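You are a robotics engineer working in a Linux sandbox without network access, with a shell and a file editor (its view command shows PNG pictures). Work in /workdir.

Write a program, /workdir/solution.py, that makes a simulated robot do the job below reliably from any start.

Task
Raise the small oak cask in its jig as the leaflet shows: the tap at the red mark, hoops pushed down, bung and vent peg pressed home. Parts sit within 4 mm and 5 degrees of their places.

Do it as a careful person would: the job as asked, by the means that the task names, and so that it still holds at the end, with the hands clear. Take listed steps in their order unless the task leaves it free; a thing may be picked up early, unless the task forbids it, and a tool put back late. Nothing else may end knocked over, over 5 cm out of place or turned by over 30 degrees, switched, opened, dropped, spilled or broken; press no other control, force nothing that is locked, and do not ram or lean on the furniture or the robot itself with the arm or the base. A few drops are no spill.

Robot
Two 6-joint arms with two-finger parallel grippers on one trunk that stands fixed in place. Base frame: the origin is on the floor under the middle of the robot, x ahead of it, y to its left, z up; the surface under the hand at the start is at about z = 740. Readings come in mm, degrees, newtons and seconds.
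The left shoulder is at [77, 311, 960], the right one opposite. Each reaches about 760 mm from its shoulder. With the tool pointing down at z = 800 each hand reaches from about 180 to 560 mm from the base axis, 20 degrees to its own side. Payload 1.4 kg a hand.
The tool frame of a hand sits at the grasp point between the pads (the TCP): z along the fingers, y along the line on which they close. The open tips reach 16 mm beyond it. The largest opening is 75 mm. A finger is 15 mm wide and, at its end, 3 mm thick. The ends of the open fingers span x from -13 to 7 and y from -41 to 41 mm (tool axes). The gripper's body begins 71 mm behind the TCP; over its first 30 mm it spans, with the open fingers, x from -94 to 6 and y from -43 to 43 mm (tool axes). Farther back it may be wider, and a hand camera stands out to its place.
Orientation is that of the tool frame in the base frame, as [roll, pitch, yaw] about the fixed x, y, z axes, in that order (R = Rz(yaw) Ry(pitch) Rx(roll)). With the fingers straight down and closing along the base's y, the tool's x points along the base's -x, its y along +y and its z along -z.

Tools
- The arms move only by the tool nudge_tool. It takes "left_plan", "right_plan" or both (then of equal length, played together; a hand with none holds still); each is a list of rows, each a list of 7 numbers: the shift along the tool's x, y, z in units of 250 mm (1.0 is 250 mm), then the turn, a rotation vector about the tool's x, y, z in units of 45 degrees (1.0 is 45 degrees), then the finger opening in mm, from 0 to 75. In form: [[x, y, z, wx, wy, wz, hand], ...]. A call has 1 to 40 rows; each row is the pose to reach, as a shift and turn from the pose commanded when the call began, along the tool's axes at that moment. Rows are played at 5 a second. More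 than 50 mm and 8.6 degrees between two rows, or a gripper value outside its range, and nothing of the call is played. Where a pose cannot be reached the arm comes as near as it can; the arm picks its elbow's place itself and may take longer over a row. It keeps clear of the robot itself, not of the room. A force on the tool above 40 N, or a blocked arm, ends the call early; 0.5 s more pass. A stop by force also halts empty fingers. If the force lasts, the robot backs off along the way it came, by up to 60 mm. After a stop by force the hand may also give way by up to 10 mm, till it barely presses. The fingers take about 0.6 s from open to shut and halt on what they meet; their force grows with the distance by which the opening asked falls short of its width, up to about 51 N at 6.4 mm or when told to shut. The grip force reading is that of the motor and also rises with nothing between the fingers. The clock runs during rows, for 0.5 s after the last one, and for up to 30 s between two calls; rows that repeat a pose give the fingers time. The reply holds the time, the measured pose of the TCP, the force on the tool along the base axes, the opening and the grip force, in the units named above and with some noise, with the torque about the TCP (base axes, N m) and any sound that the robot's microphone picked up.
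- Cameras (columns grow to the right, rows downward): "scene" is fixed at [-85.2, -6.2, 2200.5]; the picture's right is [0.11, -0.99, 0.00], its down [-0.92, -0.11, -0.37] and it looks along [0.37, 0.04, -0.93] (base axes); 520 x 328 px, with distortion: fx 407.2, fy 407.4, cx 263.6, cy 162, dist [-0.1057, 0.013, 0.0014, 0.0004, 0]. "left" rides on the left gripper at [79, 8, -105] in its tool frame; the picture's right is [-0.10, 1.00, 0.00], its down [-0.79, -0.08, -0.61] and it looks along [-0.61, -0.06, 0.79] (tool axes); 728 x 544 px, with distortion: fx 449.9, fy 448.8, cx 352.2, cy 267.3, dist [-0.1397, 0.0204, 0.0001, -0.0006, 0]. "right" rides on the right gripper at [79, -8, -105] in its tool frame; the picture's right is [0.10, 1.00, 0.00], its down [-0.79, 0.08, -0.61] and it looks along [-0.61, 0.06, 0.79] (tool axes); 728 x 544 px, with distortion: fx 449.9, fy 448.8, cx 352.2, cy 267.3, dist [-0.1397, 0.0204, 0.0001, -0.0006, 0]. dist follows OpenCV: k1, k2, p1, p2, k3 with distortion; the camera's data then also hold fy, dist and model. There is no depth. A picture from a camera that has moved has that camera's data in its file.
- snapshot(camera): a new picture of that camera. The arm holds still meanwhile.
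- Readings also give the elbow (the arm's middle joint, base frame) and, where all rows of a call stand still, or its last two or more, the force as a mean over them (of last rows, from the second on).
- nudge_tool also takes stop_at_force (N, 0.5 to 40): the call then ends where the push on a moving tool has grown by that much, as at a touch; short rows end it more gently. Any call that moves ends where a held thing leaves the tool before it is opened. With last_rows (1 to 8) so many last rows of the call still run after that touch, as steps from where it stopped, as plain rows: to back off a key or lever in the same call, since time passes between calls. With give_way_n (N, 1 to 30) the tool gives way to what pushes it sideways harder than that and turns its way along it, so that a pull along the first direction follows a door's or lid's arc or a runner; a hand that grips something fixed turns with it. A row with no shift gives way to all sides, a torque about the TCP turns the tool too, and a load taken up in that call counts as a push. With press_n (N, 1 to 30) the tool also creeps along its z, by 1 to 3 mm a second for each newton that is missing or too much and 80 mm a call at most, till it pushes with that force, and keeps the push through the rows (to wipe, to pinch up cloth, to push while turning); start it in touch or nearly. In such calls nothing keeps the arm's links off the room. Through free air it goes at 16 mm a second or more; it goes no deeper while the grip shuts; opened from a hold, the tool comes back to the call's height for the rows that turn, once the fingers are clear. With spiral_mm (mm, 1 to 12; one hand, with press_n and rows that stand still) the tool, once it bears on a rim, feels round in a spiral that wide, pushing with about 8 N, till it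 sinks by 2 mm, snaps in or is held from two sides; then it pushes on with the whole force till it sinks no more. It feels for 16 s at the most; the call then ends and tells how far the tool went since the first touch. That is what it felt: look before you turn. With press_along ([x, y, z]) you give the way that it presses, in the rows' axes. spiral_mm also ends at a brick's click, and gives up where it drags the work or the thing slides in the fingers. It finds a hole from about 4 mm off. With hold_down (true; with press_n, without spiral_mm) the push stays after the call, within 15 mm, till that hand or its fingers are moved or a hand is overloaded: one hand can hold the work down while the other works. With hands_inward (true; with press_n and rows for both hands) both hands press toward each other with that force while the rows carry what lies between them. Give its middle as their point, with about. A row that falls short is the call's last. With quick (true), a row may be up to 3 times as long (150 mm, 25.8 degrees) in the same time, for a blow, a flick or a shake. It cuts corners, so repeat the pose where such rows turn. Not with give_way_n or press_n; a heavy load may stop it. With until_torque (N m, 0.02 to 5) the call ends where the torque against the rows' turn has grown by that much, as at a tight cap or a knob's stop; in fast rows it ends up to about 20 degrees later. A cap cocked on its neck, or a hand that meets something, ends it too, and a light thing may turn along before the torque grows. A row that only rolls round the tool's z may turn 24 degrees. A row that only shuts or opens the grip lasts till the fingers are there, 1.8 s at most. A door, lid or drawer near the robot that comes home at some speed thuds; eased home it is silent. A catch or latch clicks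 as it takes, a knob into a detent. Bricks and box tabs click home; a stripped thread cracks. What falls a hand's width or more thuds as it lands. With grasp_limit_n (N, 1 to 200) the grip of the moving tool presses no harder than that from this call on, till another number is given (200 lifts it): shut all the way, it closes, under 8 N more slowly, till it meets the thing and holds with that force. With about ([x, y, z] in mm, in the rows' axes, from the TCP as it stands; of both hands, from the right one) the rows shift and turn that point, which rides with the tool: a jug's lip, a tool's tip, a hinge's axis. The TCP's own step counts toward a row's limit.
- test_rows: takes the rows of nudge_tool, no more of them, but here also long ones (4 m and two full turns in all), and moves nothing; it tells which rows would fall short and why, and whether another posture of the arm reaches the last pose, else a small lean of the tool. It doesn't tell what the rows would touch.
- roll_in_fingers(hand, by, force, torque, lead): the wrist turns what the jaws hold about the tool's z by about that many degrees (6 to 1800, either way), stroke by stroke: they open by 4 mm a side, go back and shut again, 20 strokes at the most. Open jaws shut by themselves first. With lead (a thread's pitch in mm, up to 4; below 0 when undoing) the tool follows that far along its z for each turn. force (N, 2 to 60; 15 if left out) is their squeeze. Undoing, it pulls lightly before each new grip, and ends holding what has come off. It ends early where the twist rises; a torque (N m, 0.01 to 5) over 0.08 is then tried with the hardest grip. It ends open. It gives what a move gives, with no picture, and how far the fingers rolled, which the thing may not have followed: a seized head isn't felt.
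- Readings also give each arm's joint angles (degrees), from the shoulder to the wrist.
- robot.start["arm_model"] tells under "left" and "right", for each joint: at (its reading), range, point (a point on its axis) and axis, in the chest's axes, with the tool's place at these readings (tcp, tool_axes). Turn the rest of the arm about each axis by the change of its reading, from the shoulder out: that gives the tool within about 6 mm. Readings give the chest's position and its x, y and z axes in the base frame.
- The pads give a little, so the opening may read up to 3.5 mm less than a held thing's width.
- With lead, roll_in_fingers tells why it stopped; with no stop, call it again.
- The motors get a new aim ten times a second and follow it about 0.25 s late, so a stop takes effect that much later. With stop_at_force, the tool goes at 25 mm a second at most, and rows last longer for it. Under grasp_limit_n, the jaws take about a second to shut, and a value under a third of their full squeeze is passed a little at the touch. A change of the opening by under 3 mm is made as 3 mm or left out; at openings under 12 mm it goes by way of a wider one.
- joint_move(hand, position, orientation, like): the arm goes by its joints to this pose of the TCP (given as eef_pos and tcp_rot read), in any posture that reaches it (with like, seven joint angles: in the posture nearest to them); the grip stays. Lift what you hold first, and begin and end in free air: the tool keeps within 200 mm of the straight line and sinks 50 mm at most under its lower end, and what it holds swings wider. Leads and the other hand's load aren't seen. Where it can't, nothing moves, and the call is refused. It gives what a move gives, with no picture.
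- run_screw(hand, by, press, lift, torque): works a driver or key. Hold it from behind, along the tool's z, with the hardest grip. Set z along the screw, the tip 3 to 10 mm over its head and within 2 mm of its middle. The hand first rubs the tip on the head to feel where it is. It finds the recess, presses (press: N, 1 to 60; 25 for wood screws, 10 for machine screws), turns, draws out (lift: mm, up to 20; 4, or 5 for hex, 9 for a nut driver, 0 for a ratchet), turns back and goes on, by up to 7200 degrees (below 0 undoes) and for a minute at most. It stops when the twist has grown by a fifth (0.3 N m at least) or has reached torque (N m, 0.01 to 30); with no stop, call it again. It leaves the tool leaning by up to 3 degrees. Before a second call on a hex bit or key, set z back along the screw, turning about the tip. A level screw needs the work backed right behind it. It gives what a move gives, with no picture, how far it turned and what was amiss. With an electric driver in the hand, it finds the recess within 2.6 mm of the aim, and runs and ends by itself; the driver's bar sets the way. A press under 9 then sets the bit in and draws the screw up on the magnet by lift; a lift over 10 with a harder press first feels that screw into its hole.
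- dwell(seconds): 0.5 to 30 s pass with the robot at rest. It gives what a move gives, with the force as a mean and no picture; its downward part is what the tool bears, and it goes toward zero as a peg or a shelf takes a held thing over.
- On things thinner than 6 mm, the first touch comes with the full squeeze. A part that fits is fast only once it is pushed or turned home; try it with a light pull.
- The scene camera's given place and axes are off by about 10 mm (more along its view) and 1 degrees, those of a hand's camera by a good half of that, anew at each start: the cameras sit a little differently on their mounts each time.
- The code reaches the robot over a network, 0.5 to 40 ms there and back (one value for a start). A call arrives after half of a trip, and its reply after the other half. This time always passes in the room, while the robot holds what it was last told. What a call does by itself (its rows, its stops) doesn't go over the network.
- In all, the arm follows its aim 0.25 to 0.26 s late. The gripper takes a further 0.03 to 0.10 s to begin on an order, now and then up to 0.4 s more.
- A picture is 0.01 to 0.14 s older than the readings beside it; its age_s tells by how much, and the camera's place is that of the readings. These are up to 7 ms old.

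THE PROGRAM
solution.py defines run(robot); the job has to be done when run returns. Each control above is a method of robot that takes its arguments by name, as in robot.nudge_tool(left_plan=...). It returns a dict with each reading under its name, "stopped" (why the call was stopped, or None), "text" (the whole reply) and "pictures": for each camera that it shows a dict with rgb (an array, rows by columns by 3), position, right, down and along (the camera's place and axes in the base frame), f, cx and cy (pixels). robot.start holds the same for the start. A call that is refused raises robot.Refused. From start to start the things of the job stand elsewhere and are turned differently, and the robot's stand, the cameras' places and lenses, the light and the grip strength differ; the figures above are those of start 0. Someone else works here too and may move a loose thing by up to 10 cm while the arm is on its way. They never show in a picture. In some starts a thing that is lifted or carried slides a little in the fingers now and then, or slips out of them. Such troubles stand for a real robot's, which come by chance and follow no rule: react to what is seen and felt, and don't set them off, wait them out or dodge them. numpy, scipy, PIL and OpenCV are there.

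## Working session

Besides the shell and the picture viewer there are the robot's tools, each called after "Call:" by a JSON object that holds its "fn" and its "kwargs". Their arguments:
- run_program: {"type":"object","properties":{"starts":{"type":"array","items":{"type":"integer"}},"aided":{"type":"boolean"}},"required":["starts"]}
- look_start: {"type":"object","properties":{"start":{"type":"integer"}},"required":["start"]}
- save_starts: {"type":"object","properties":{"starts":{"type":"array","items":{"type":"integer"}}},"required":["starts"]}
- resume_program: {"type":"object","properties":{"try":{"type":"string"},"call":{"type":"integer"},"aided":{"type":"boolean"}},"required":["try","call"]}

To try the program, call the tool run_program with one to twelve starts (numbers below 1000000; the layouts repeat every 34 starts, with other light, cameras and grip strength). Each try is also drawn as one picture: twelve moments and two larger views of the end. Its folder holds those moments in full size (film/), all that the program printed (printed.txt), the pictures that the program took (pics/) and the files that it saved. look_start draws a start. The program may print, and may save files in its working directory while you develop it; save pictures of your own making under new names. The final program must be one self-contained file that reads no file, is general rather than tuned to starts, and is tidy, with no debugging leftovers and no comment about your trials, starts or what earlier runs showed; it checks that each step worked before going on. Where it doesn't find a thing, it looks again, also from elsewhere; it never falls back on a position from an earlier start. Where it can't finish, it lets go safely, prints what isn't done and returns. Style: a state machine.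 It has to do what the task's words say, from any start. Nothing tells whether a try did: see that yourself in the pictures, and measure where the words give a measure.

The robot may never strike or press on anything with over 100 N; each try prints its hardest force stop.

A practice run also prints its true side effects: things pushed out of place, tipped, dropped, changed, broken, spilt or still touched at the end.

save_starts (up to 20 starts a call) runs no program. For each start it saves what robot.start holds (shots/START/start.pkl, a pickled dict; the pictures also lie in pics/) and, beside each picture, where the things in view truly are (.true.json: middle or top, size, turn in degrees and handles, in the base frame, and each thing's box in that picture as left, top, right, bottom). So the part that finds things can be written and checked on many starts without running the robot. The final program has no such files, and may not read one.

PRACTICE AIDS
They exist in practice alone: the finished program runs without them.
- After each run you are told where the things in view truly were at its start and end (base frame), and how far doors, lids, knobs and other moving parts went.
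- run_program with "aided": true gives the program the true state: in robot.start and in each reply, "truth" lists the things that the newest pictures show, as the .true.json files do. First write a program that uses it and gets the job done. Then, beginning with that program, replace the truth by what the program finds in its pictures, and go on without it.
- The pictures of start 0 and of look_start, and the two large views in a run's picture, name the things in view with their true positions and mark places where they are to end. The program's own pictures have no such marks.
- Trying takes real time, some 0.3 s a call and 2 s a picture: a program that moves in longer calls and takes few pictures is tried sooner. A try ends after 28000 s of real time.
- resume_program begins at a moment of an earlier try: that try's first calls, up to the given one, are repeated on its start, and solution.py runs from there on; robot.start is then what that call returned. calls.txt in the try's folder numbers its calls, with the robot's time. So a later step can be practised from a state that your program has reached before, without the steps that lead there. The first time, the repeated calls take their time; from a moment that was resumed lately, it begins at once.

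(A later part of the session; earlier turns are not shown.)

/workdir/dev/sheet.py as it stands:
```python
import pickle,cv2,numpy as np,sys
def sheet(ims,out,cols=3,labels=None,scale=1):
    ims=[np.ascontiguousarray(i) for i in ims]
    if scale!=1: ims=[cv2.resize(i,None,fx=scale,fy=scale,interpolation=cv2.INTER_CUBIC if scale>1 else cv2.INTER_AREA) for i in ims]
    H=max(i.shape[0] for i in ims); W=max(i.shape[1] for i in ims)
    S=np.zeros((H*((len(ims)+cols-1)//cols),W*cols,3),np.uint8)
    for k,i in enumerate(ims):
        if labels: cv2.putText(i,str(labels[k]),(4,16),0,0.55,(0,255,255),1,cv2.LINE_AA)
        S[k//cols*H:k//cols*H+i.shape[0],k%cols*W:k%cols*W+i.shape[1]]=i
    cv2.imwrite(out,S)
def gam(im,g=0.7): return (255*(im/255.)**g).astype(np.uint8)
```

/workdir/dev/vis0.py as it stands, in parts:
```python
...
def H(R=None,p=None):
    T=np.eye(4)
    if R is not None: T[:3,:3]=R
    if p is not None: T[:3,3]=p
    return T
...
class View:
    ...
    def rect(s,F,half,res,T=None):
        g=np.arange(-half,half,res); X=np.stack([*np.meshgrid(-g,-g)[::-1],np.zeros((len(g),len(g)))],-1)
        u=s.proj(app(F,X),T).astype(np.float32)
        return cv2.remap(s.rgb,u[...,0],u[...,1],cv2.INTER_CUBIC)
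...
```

View /workdir/pics/a.png

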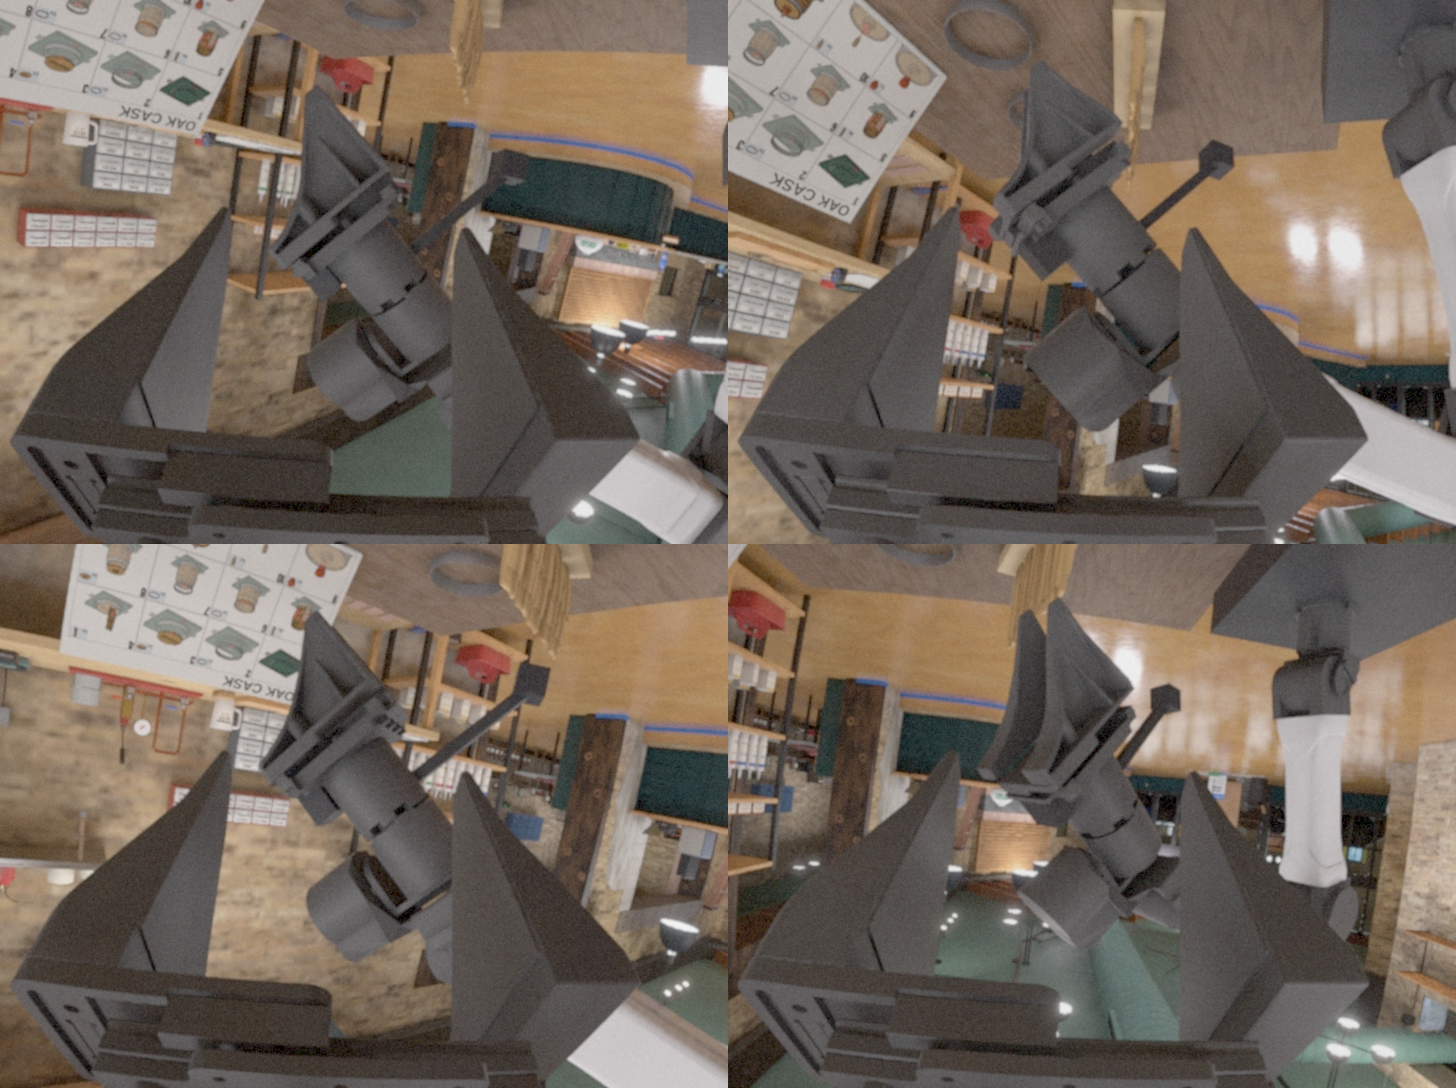

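```bash
cd /workdir; cat > dev/lay.py <<'E'
import json,glob,pickle,numpy as np
def layout(i):
    D={}
    for f in glob.glob(f'/workdir/shots/{i}/pics/*true.json'):
        for t in json.load(open(f))['things']: D[(t['name'],tuple(t['centre']))]=t
    return list(D.values())
if __name__=='__main__':
  for i in range(34):
    T=layout(i); s=pickle.load(open(f'/workdir/shots/{i}/start.pkl','rb'))
    g=lambda n:[t for t in T if t['name']==n]
    f=lambda t,y=1:'%d,%d'%tuple(t['centre'][:2])+(',%d'%t['yaw'] if y else '')
    st=g('oak stave'); L=[t for t in st if t['centre'][1]>150]
    print(i,np.round(s['chest position']).astype(int),'tap',*map(f,g('tap stave')),'L',len(L),*([np.mean([t['centre'][:2] for t in L],0).round().astype(int),L[0]['yaw']] if L else []),'| ir',*[f(t,0) for t in g('iron hoop')],'bo',*map(f,g('cask bottom')),'he',*[f(t,0) for t in g('cask head')],'cu',*[f(t,0) for t in g('copper hoop')],'bu',*map(f,g('rubber bung')),set(t['name'] for t in T)-{'tap stave','oak stave','iron hoop','cask bottom','cask head','copper hoop','rubber bung'} or '')
E
python dev/lay.py
```

```text
0 [  0   0 960] tap 304,-11,-73 L 5 [416 405] -110.0 | ir 601,271 625,475 bo 641,84,-83 he 581,-72 cu 702,-276 bu 505,-397,-121 
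1 [  0   0 960] tap 343,-121,-69 L 5 [446 345] -94.0 | ir 588,255 714,426 bo 657,61,-71 he 658,-85 cu 682,-282 bu 487,-424,-72 
2 [  0   0 960] tap 424,-76,-87 L 5 [420 321] -82.0 | ir 606,277 588,530 bo 705,111,-88 he 649,-74 cu 606,-267 bu 440,-395,-113 
3 [  0   0 960] tap 322,-134,-63 L 5 [386 413] -103.0 | ir 628,291 638,482 bo 654,70,-86 he 626,-105 cu 638,-269 bu 601,-411,-118 
4 [  0   0 960] tap 451,-51,-94 L 5 [414 405] -93.0 | ir 668,310 571,543 bo 711,91,-86 he 578,-63 cu 648,-214 bu 427,-378,-98 
5 [  0   0 960] tap 394,-88,-104 L 5 [417 406] -115.0 | ir 634,276 646,491 bo 655,110,-91 he 567,-63 cu 649,-265 bu 383,-389,-125 
6 [  0   0 960] tap 444,-46,-112 L 5 [396 347] -80.0 | ir 671,297 647,472 bo 687,49,-90 he 680,-96 cu 761,-291 bu 521,-414,-112 
7 [  0   0 960] tap 382,-99,-109 L 5 [431 325] -92.0 | ir 594,295 680,494 bo 639,74,-105 he 604,-117 cu 678,-308 bu 472,-407,-113 
8 [  0   0 960] tap 391,-133,-58 L 5 [472 340] -94.0 | ir 691,303 773,503 bo 742,24,-89 he 724,-130 cu 748,-306 bu 459,-405,-119 
9 [  0   0 960] tap 472,-117,-102 L 5 [429 362] -95.0 | ir 616,297 633,496 bo 640,76,-71 he 638,-88 cu 716,-269 bu 569,-423,-86 
10 [  0   0 960] tap 383,-104,-74 L 5 [415 326] -75.0 | ir 619,292 632,511 bo 637,83,-86 he 583,-98 cu 712,-281 bu 393,-448,-76 
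11 [  0   0 960] tap 413,-113,-89 L 5 [431 414] -117.0 | ir 634,236 738,435 bo 653,78,-94 he 607,-106 cu 678,-292 bu 411,-448,-56 
12 [  0   0 960] tap 386,-106,-84 L 5 [388 415] -107.0 | ir 623,254 566,528 bo 634,43,-88 he 571,-90 cu 658,-305 bu 349,-419,-73 
13 [  0   0 960] tap 313,-14,-68 L 5 [361 384] -64.0 | ir 629,256 597,479 bo 638,22,-95 he 620,-110 cu 611,-272 bu 388,-300,-111 
14 [  0   0 960] tap 350,-60,-76 L 5 [440 387] -67.0 | ir 635,286 690,451 bo 646,72,-91 he 592,-75 cu 575,-271 bu 355,-424,-90 
15 [  0   0 960] tap 395,-62,-87 L 5 [417 329] -84.0 | ir 674,265 666,477 bo 687,94,-76 he 615,-78 cu 738,-290 bu 444,-367,-100 
16 [  0   0 960] tap 396,-45,-89 L 5 [427 338] -59.0 | ir 629,244 739,440 bo 649,58,-89 he 642,-104 cu 656,-313 bu 351,-360,-125 
17 [  0   0 960] tap 389,41,-90 L 5 [406 419] -114.0 | ir 630,367 686,549 bo 695,138,-98 he 572,-70 cu 734,-255 bu 471,-304,-79 
18 [  0   0 960] tap 383,-69,-85 L 5 [393 389] -92.0 | ir 590,255 603,499 bo 701,63,-91 he 646,-89 cu 708,-285 bu 521,-433,-112 
19 [  0   0 960] tap 358,-92,-83 L 5 [465 402] -106.0 | ir 656,314 620,465 bo 656,133,-96 he 624,-84 cu 707,-283 bu 550,-435,-92 
20 [  0   0 960] tap 333,3,-60 L 5 [491 330] -117.0 | ir 686,316 697,489 bo 691,66,-100 he 660,-104 cu 694,-267 bu 574,-392,-84 
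21 [  0   0 960] tap 438,-30,-101 L 5 [444 379] -105.0 | ir 641,329 659,551 bo 704,79,-100 he 617,-67 cu 655,-221 bu 428,-350,-70 
22 [  0   0 960] tap 403,-57,-116 L 5 [423 419] -65.0 | ir 634,287 691,461 bo 640,120,-99 he 592,-83 cu 693,-283 bu 451,-420,-93 
23 [  0   0 960] tap 410,-46,-63 L 5 [442 341] -93.0 | ir 612,267 681,509 bo 686,88,-76 he 693,-83 cu 744,-287 bu 462,-374,-101 
24 [  0   0 960] tap 346,-48,-78 L 5 [482 376] -82.0 | ir 640,295 684,487 bo 655,82,-95 he 595,-72 cu 666,-290 bu 472,-380,-126 
25 [  0   0 960] tap 395,-52,-70 L 5 [388 343] -86.0 | ir 625,264 552,462 bo 657,30,-93 he 620,-108 cu 637,-271 bu 477,-459,-60 
26 [  0   0 960] tap 328,-103,-72 L 5 [435 363] -105.0 | ir 642,281 656,471 bo 635,125,-95 he 554,-75 cu 577,-268 bu 366,-401,-111 
27 [  0   0 960] tap 410,-93,-84 L 5 [466 313] -116.0 | ir 657,291 665,479 bo 694,46,-95 he 681,-96 cu 747,-260 bu 532,-338,-103 
28 [  0   0 960] tap 393,-71,-116 L 5 [425 371] -99.0 | ir 601,322 667,520 bo 644,140,-88 he 627,-71 cu 667,-261 bu 364,-373,-83 
29 [  0   0 960] tap 305,-101,-77 L 5 [473 348] -101.0 | ir 630,305 680,467 bo 635,77,-84 he 613,-107 cu 654,-304 bu 469,-425,-52 
30 [  0   0 960] tap 464,-60,-119 L 5 [407 345] -74.0 | ir 597,286 641,471 bo 645,100,-86 he 637,-122 cu 668,-284 bu 380,-393,-104 
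31 [  0   0 960] tap 438,-56,-89 L 5 [392 325] -63.0 | ir 635,288 649,465 bo 636,59,-82 he 574,-117 cu 694,-296 bu 498,-338,-99 
32 [  0   0 960] tap 347,-50,-92 L 5 [441 402] -80.0 | ir 636,242 677,435 bo 649,46,-104 he 622,-98 cu 693,-272 bu 413,-357,-122 
33 [  0   0 960] tap 372,-48,-99 L 5 [416 401] -58.0 | ir 627,263 687,437 bo 638,59,-74 he 633,-120 cu 613,-275 bu 404,-377,-105 
```

```bash
cd /workdir; cat > /tmp/v.py <<'E'
import sys; sys.path.insert(0,'dev')
from vis0 import *
from sheet import *
ims=[];J={}
for i in range(34):
    s=pickle.load(open(f'shots/{i}/start.pkl','rb')); v=View(s['pictures']['scene'])
    im=v.rect(H(None,[520,50,756]),450,3.).astype(float)
    m=((im[...,1]>im[...,0]*1.08)&(im[...,1]>im[...,2]*0.98)).astype(np.uint8); m[:70]=0;m[-70:]=0;m[:,:80]=0;m[:,-80:]=0
    m=cv2.morphologyEx(m,cv2.MORPH_OPEN,np.ones((3,3)))
    c=max(cv2.findContours(m,0,1)[0],key=cv2.contourArea); (cx,cy),wh,a=cv2.minAreaRect(c)
    J[i]=(520+450-cy*3+2.5,50+450-cx*3,-((a+45)%90-45)); print(i,np.round(J[i]),np.round(np.array(wh)*3))
    ims.append(gam(im[20:250,:,::-1]))
pickle.dump(J,open('dev/jigs.pkl','wb'))
sheet(ims,'pics/a.png',6,list(range(34)))
E
python /tmp/v.py
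```

```text
0 [506.  95.  -0.] [180. 189.]
1 [484.  92.  -0.] [180. 174.]
2 [534.  90.  -1.] [180. 184.]
3 [452.  19.  36.] [143.  48.]
4 [527. 135.  -2.] [175. 180.]
5 [479.  65.  -0.] [183. 174.]
6 [540.  88.  -0.] [180. 177.]
7 [460.  95.  -0.] [180. 174.]
8 [593.  77.  -0.] [189. 180.]
9 [508.  82.  -0.] [177. 186.]
10 [473. 126.  -0.] [183. 183.]
11 [484.  68.  -0.] [186. 186.]
12 [455.  52.  21.] [146.  79.]
13 [480.  84.  -0.] [186. 183.]
14 [523.  59.   2.] [113. 153.]
15 [544.  56.  -0.] [186. 180.]
16 [488. 124.  -0.] [183. 177.]
17 [536. 158.  -0.] [183. 174.]
18 [546.  65.  -1.] [178. 183.]
19 [484.  98.  -0.] [186. 180.]
20 [533.  66.  -0.] [183. 177.]
21 [550. 167.  -0.] [192. 186.]
22 [473.  74.  -0.] [183. 180.]
23 [536.  92.   1.] [183. 177.]
24 [463.  96.  -0.] [177. 180.]
25 [512.  72.  -0.] [183. 177.]
26 [478. 106.  -0.] [180. 177.]
27 [544. 125.  -0.] [186. 180.]
28 [503. 119.  -0.] [189. 180.]
29 [500.  86.  -0.] [183. 174.]
30 [509. 133.  -2.] [111. 192.]
31 [503.  88.  -0.] [135. 183.]
32 [479.  83.  -0.] [183. 174.]
33 [497. 113.  -0.] [189. 180.]
```

View /workdir/pics/a.png

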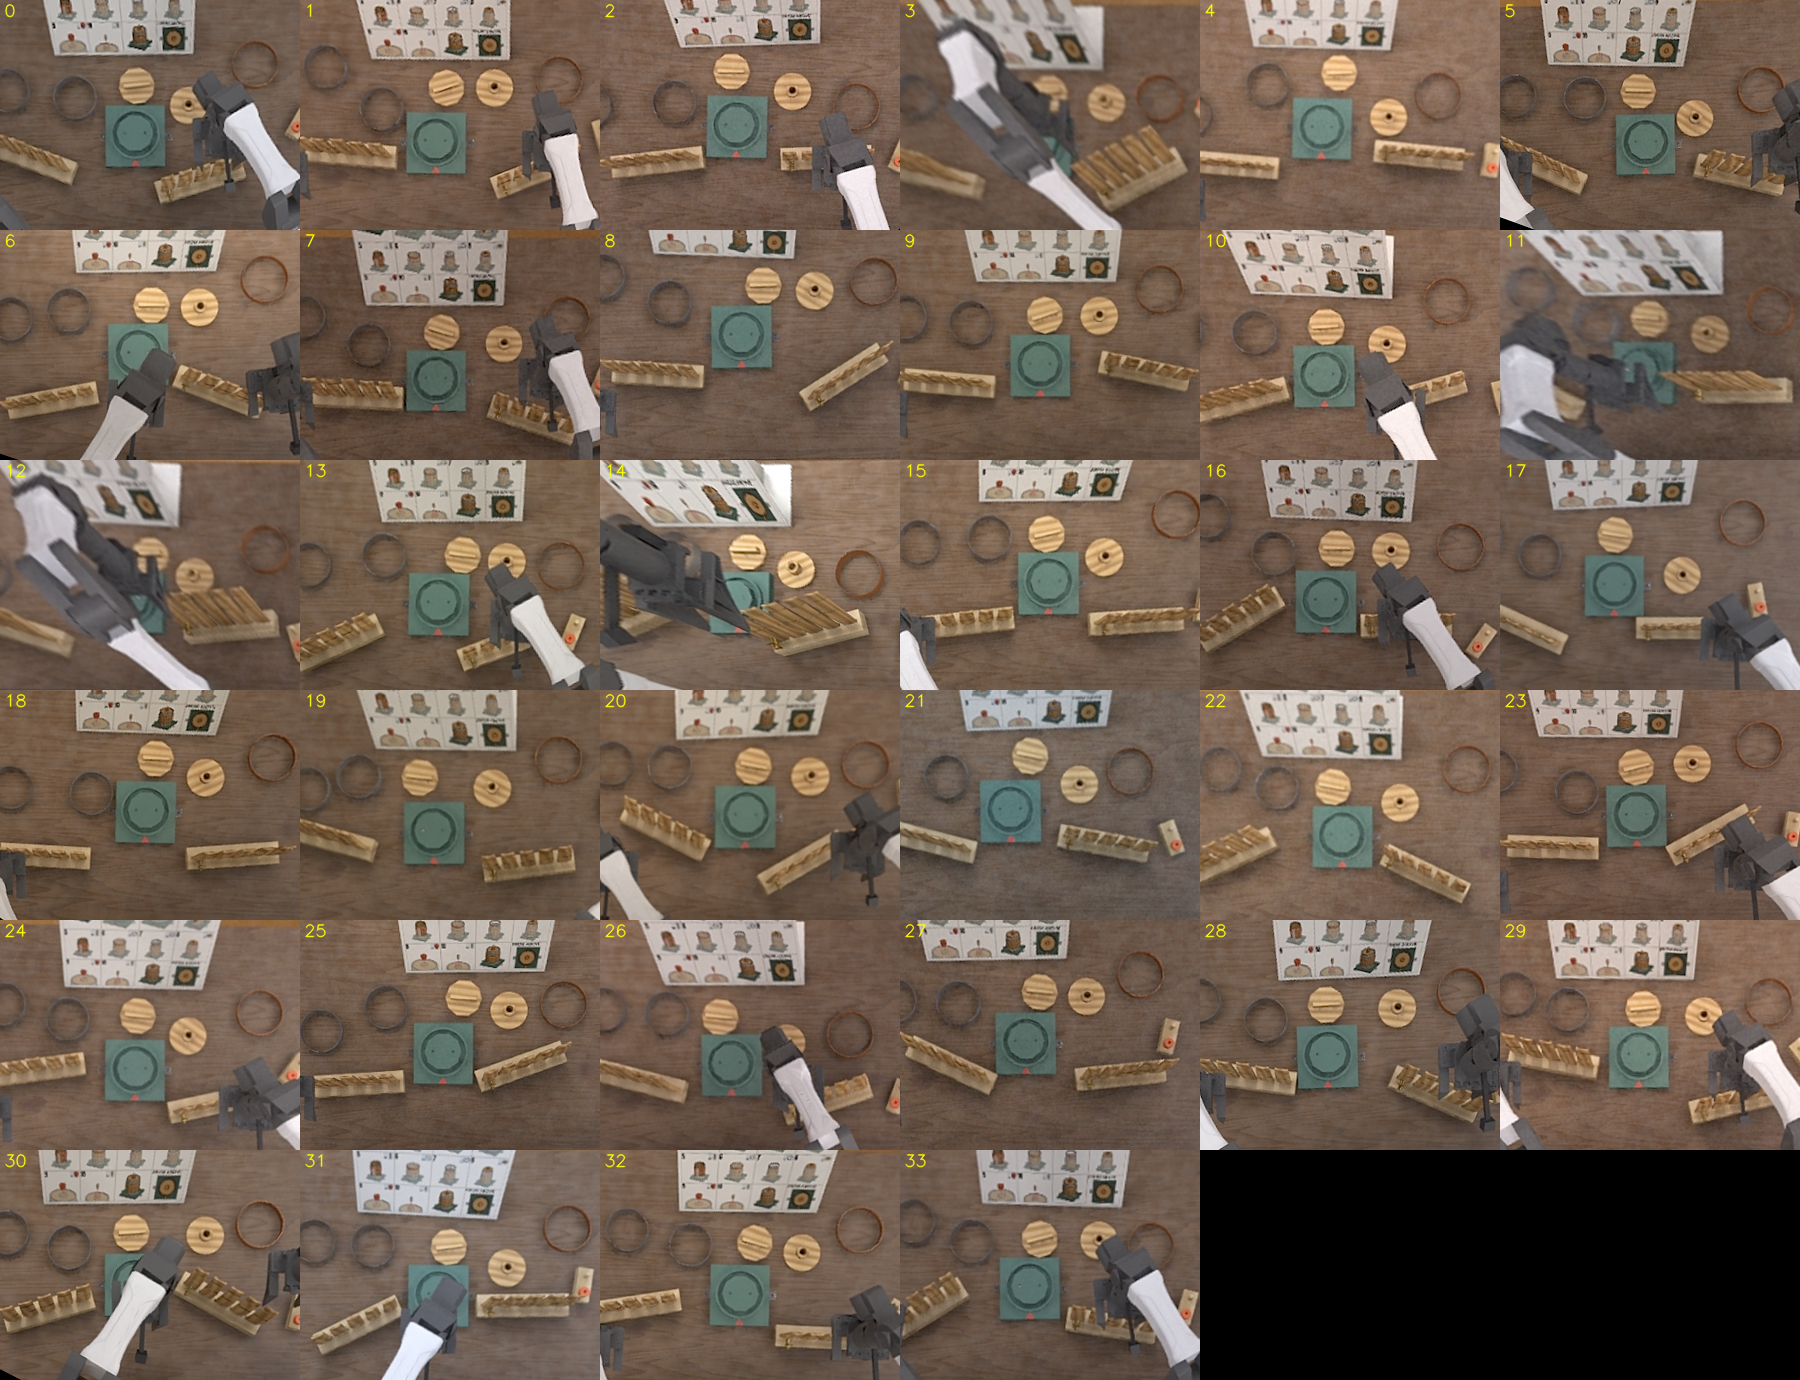

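```bash
mkdir -p /workdir/dev/src; cd /workdir/dev; cat > src/10_geom.py <<'E'
"""Raises the oak cask in its jig.

Lengths are mm and angles degrees unless a name says otherwise; poses are 4x4 matrices.
The file has five layers: geometry, arm models, shapes and vision, motion, and the job's state machine.
"""
import itertools
from types import SimpleNamespace

import cv2
import numpy as np
from scipy import ndimage
from scipy.spatial import ConvexHull
from scipy.spatial.transform import Rotation

HANDS = ("left", "right")
TABLE = 740.0
UP = np.array([0.0, 0.0, 1.0])


class Trouble(Exception):
    """A step did not go as intended; the state machine decides what to do about it."""


# ---------------------------------------------------------------- geometry

def norm(v):
    return np.linalg.norm(v, axis=-1)


def unit(v):
    v = np.asarray(v, float)
    return v / np.maximum(norm(v), 1e-12)[..., None]


def wrap(angle, period=360.0):
    return (angle + period / 2) % period - period / 2


def shift(x, y, z):
    x, y, z = np.broadcast_arrays(x, y, z)
    T = np.zeros(x.shape + (4, 4)) + np.eye(4)
    T[..., 0, 3], T[..., 1, 3], T[..., 2, 3] = x, y, z
    return T


def turn(axis, angle):
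    """Rotation about the x, y or z axis (0, 1, 2); the angle may be an array."""
    angle = np.radians(angle)
    i, j = (axis + 1) % 3, (axis + 2) % 3
    T = np.zeros(np.shape(angle) + (4, 4)) + np.eye(4)
    T[..., i, i] = T[..., j, j] = np.cos(angle)
    T[..., j, i] = np.sin(angle)
    T[..., i, j] = -np.sin(angle)
    return T


def pose(R, p):
    T = np.eye(4)
    T[:3, :3], T[:3, 3] = R, p
    return T


def inv(T):
    out = np.zeros_like(T)
    out[..., :3, :3] = np.swapaxes(T[..., :3, :3], -1, -2)
    out[..., :3, 3:] = -out[..., :3, :3] @ T[..., :3, 3:]
    out[..., 3, 3] = 1
    return out


def apply(T, points):
    """Points moved by one pose or by a stack of poses."""
    moved = np.asarray(points, float) @ np.swapaxes(T[..., :3, :3], -1, -2)
    return moved + (T[:3, 3] if T.ndim == 2 else T[..., None, :3, 3])


def twist(x):
    """Pose from a shift and a rotation vector (six numbers, or rows of six)."""
    x = np.asarray(x, float)
    T = shift(x[..., 0], x[..., 1], x[..., 2])
    T[..., :3, :3] = Rotation.from_rotvec(np.radians(x[..., 3:])).as_matrix()
    return T


def untwist(T):
    return np.concatenate([T[..., :3, 3], np.degrees(Rotation.from_matrix(T[..., :3, :3]).as_rotvec())], -1)


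def between(A, B, steps):
    """Poses on the straight way from A (left out) to B."""
    return A @ twist(np.arange(1, steps + 1)[:, None] / steps * untwist(inv(A) @ B))


def heading(v):
    return np.degrees(np.arctan2(v[..., 1], v[..., 0]))


def tilt(T):
    return np.degrees(np.arccos(np.clip(T[..., 2, 2], -1, 1)))


def on_table(x, y, yaw=0.0, z=0.0):
    return shift(x, y, TABLE + z) @ turn(2, yaw)


def ring(radius, z, count, phase=0.0):
    a = np.radians(phase) + np.arange(count) * 2 * np.pi / count
    return np.c_[radius * np.cos(a), radius * np.sin(a), np.full(count, float(z))]


def grid(*axes):
    return [g.ravel() for g in np.meshgrid(*[np.asarray(a, float) for a in axes], indexing="ij")]


DOWN = turn(1, 180.0)
E
cat > src/20_kin.py <<'E'


# ---------------------------------------------------------------- arm models

class Kinematics:
    """One arm as its readings see it. Joints: base, shoulder, elbow, wrist pitch, wrist yaw, roll."""

    def __init__(self, start, hand):
        model = start["arm_model"][hand]
        real = [0, 1, 3, 4, 5, 6]
        point = np.array(model["point"])[real] + start["chest position"]
        axis = unit(np.array(model["axis"])[real])
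        tool = pose(np.array(model["tool_axes"]).T, np.add(model["tcp"], start["chest position"]))
        wrist = point[5] + axis[5] * ((point[4] - point[5]) @ axis[5])
        self.base = np.r_[point[0, :2], point[1, 2]]
        self.offset = norm(point[1] - self.base)
        self.links = norm(np.diff([point[1], point[2], point[3], wrist], axis=0))
        self.wrist = apply(inv(tool), wrist)
        self.limits = np.array([[-170.0, 170.0]] * 6)
        sense = np.array([-1, 1, 1, 1, -1, -1])[:, None]
        travel = np.array(model["range"])[real] - np.array(model["at"])[real, None]
        self.limits = np.sort(self.solve(tool)[0][:, None] + sense * travel, axis=1)

    def forward(self, q):
        """Tool pose, and a point and an axis for each joint; q may hold many postures."""
        q = np.asarray(q, float)
        T = shift(*self.base) @ turn(2, q[..., 0])
        frames = [T]
        for k, step in enumerate([(self.offset, 0, 0), (0, 0, self.links[0]), (0, 0, self.links[1])]):
            T = T @ shift(*step) @ turn(1, q[..., k + 1])
            frames.append(T)
        T = T @ shift(0, 0, self.links[2]) @ turn(0, q[..., 4])
        frames += [T, T]
        points = np.stack([F[..., :3, 3] for F in frames], -2)
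        axes = np.stack([F[..., :3, k] for F, k in zip(frames, (2, 1, 1, 1, 0, 2))], -2)
        return T @ turn(2, q[..., 5]) @ shift(*-self.wrist), points, axes

    def tool(self, q):
        return self.forward(q)[0]

    def jacobian(self, q):
        """Tool velocity (mm) and turn (rad) for one radian of each joint."""
        T, points, axes = self.forward(q)
        return np.r_[np.cross(axes, T[:3, 3] - points).T, axes.T]

    def solve(self, T):
        """Joint angles for tool poses, and how many degrees they keep from the nearest limit."""
        d = T[..., :3, :3] @ self.wrist + T[..., :3, 3] - self.base
        base = heading(d)
        R = turn(2, -base) @ T
        pitch = np.degrees(np.arctan2(R[..., 0, 2], R[..., 2, 2])) % 360
        yaw = -np.degrees(np.arcsin(np.clip(R[..., 1, 2], -1, 1)))
        roll = np.degrees(np.arctan2(R[..., 1, 0], R[..., 1, 1]))
        upper, fore, hand = self.links
        out = norm(d[..., :2]) - self.offset - hand * np.sin(np.radians(pitch))
        up = d[..., 2] - hand * np.cos(np.radians(pitch))
        cosine = (out ** 2 + up ** 2 - upper ** 2 - fore ** 2) / (2 * upper * fore)
        elbow = np.arccos(np.clip(cosine, -1, 1))
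        shoulder = np.arctan2(out, up) - np.arctan2(fore * np.sin(elbow), upper + fore * np.cos(elbow))
        shoulder, elbow = np.degrees(shoulder), np.degrees(elbow)
        q = np.stack([base, shoulder, elbow, pitch - shoulder - elbow, yaw, roll], -1)
        room = np.minimum(self.room(q), np.where(cosine < 1, elbow - 12, -12 - 100 * (cosine - 1)))
        return q, room

    def room(self, q):
        return np.minimum(q - self.limits[:, 0], self.limits[:, 1] - q).min(-1)
E
cat > /tmp/v.py <<'E'
import pickle
for f in ('10_geom','20_kin'): exec(open(f'/workdir/dev/src/{f}.py').read())
np.set_printoptions(precision=2,suppress=True,linewidth=220)
s=pickle.load(open('/workdir/shots/0/start.pkl','rb'))
K={h:Kinematics(s,h) for h in HANDS}
for h in HANDS:
    k=K[h]; print(k.base,k.offset,k.links,k.wrist,k.limits.T)
L=pickle.load(open('/workdir/runs/006_start0/log.pkl','rb'))
for r in L[1:50:8]:
    h=r['cam']; T=pose(Rotation.from_euler('xyz',r[h+'_tcp_rot'],degrees=True).as_matrix(),r[h+'_eef_pos'])
    q,m=K[h].solve(T); print(q,m,r[h+'_joint angles'],np.abs(K[h].tool(q)-T).max())
print({k:v for k,v in L[3]['pic'].items() if k!='rgb'})
# staves at jig
lean=np.arange(-70,71,5.)
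for jig in ((470,70),(490,90),(540,90),(550,165),(585,77)):
  for h in HANDS:
    row=[]
    for slot in range(10):
        best=None
        for flip in (0,180):
            ms=[]
            for up in (0,45):
                T=on_table(*jig,180+36*slot,14)@shift(60,0,150-15+up)@turn(2,90+flip)@DOWN@turn(1,-lean)
                ms.append(K[h].solve(T)[1])
            ok=lean[np.minimum(*ms)>4]
            if len(ok):
                b=ok[np.argmin(np.abs(ok))]
                if best is None or abs(b)<abs(best): best=b
        row.append(best)
    print(jig,h,row)
E
python /tmp/v.py | sed 's/np.float64//g'
```

```text
[ 60.  299.9 959.9] 19.9972498109115 [263.95 252.17  73.99] [ -44.02   -0.02 -166.31] [[-173.01  -87.98  -11.79  -74.24  -88.   -118.  ]
 [ 147.99  118.02  161.21  101.76   88.    118.  ]]
[  60.  -300.1  959.9] 19.982242116439284 [263.97 252.24  73.98] [ -43.99    0.03 -166.31] [[-112.82  -88.    -11.75  -74.24  -89.12  -58.15]
 [ 208.18  118.    161.25  101.76   86.88  177.85]]
[-47.58  43.52  54.18  82.57 -34.07 -19.44] 19.196637026059406 [47.6, 43.5, 0.0, 68.0, 68.7, 124.0, 19.5] 1.4210854715202004e-14
[-23.7   34.29  63.02  72.5    5.91  98.77] 19.228536102562032 [23.7, 34.3, 0.0, 76.7, 58.8, 84.1, -98.7] 8.526512829121202e-14
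[-15.26  67.28  21.8   71.75  11.53 -21.37] 9.803630480321857 [15.3, 67.3, 0.0, 35.6, 58.0, 78.4, 21.3] 2.2737367544323206e-13
[ 11.19  21.87  72.05  85.07 -11.11 -72.54] 16.695028355423844 [-11.2, 21.8, 0.0, 85.9, 71.2, 101.1, 72.6] 3.410605131648481e-13
[ 31.32  50.62  40.09  73.18 -17.45  84.25] 28.08780356689482 [31.3, 50.6, 0.0, 54.0, 59.4, 72.6, 84.2] 5.684341886080802e-14
[  5.07  64.04  29.3   62.53   0.2  -95.92] -37.76911770472611 [5.1, 64.1, 0.0, 43.0, 48.8, 90.2, -95.9] 1.1368683772161603e-13
[ 63.59  16.02  81.53  77.62  18.31 -76.84] -18.681686109344554 [63.6, 16.0, 0.0, 95.3, 63.9, 108.3, -76.9] 1.1368683772161603e-13
{'position': array([ 404.5,   88.4, 1025.6]), 'right': array([-0.75,  0.6 , -0.27]), 'down': array([0.5 , 0.79, 0.35]), 'along': array([ 0.43,  0.13, -0.89]), 'f': 449.9, 'cx': 352.2, 'cy': 267.3, 'fy': 448.8, 'dist': array([-0.14,  0.02,  0.  , -0.  ,  0.  ]), 'model': 'radial', 'age_s': 0.031}
(470, 70) left [(0.0), (5.0), (15.0), (25.0), None, (-15.0), (15.0), (10.0), (0.0), (0.0)]
(470, 70) right [(-5.0), None, (20.0), (25.0), (-10.0), (-35.0), None, None, (40.0), (-5.0)]
(490, 90) left [(0.0), (10.0), (15.0), (25.0), None, (-25.0), (20.0), (10.0), (5.0), (0.0)]
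(490, 90) right [(-10.0), None, (35.0), (30.0), (-20.0), (-50.0), None, None, (45.0), (-10.0)]
(540, 90) left [(0.0), (15.0), (25.0), (40.0), None, (-70.0), (35.0), (20.0), (15.0), (0.0)]
(540, 90) right [(-25.0), None, (45.0), (40.0), (-30.0), None, None, None, (50.0), (-20.0)]
(550, 165) left [(0.0), (10.0), (20.0), (30.0), None, None, (35.0), (20.0), (10.0), (0.0)]
(550, 165) right [(-40.0), None, (70.0), (55.0), (-40.0), None, None, None, (70.0), (55.0)]
(585, 77) left [(-15.0), (30.0), (35.0), (55.0), None, None, (45.0), (30.0), (25.0), (-30.0)]
(585, 77) right [(-35.0), None, (55.0), (45.0), (-40.0), None, None, None, (55.0), (-25.0)]
```

```bash
cd /workdir/dev; python - <<'E'
s=open('src/20_kin.py').read()
s=s.replace("""        sense = np.array([-1, 1, 1, 1, -1, -1])[:, None]
""","""        q = self.solve(tool)[0]
        sense = np.sign((self.forward(q)[2] * axis).sum(1))[:, None]
""").replace("np.sort(self.solve(tool)[0][:, None] +","np.sort(q[:, None] +")
open('src/20_kin.py','w').write(s)
E
sed -i 's/np.arange(-70,71,5.)/np.arange(-100,101,5.)/' /tmp/v.py; python /tmp/v.py | sed 's/np.float64//g' | grep -v position
```

```text
[ 60.  299.9 959.9] 19.9972498109115 [263.95 252.17  73.99] [ -44.02   -0.02 -166.31] [[-173.01  -87.98  -11.79  -74.24  -88.   -118.  ]
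 [ 147.99  118.02  161.21  101.76   88.    118.  ]]
[  60.  -300.1  959.9] 19.982242116439284 [263.97 252.24  73.98] [ -43.99    0.03 -166.31] [[-148.    -88.    -11.75  -74.24  -88.   -117.99]
 [ 173.    118.    161.25  101.76   88.    118.01]]
[-47.58  43.52  54.18  82.57 -34.07 -19.44] 19.196637026059406 [47.6, 43.5, 0.0, 68.0, 68.7, 124.0, 19.5] 1.4210854715202004e-14
[-23.7   34.29  63.02  72.5    5.91  98.77] 19.228536102562032 [23.7, 34.3, 0.0, 76.7, 58.8, 84.1, -98.7] 8.526512829121202e-14
[-15.26  67.28  21.8   71.75  11.53 -21.37] 9.803630480321857 [15.3, 67.3, 0.0, 35.6, 58.0, 78.4, 21.3] 2.2737367544323206e-13
[ 11.19  21.87  72.05  85.07 -11.11 -72.54] 16.695028355423844 [-11.2, 21.8, 0.0, 85.9, 71.2, 101.1, 72.6] 3.410605131648481e-13
[ 31.32  50.62  40.09  73.18 -17.45  84.25] 28.08780356689482 [31.3, 50.6, 0.0, 54.0, 59.4, 72.6, 84.2] 5.684341886080802e-14
[  5.07  64.04  29.3   62.53   0.2  -95.92] 17.302856261806294 [5.1, 64.1, 0.0, 43.0, 48.8, 90.2, -95.9] 1.1368683772161603e-13
[ 63.59  16.02  81.53  77.62  18.31 -76.84] 24.13557058042005 [63.6, 16.0, 0.0, 95.3, 63.9, 108.3, -76.9] 1.1368683772161603e-13
(470, 70) left [(0.0), (5.0), (15.0), (25.0), None, (-15.0), (15.0), (10.0), (0.0), (0.0)]
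(470, 70) right [(20.0), None, (20.0), (25.0), (35.0), (55.0), None, (75.0), (40.0), (25.0)]
(490, 90) left [(0.0), (10.0), (15.0), (25.0), None, (-25.0), (20.0), (10.0), (5.0), (0.0)]
(490, 90) right [(30.0), None, (-25.0), (30.0), (40.0), (65.0), None, (80.0), (45.0), (35.0)]
(540, 90) left [(0.0), (15.0), (25.0), (40.0), None, (-70.0), (35.0), (20.0), (15.0), (0.0)]
(540, 90) right [(45.0), None, (45.0), (40.0), (50.0), (80.0), None, (90.0), (50.0), (40.0)]
(550, 165) left [(0.0), (10.0), (20.0), (30.0), (-80.0), None, (35.0), (20.0), (10.0), (0.0)]
(550, 165) right [(60.0), None, (70.0), (55.0), (60.0), None, None, None, (70.0), (55.0)]
(585, 77) left [(-15.0), (30.0), (35.0), (55.0), None, None, (45.0), (30.0), (25.0), (-30.0)]
(585, 77) right [(55.0), None, (55.0), (45.0), (60.0), None, None, None, (55.0), (45.0)]
```

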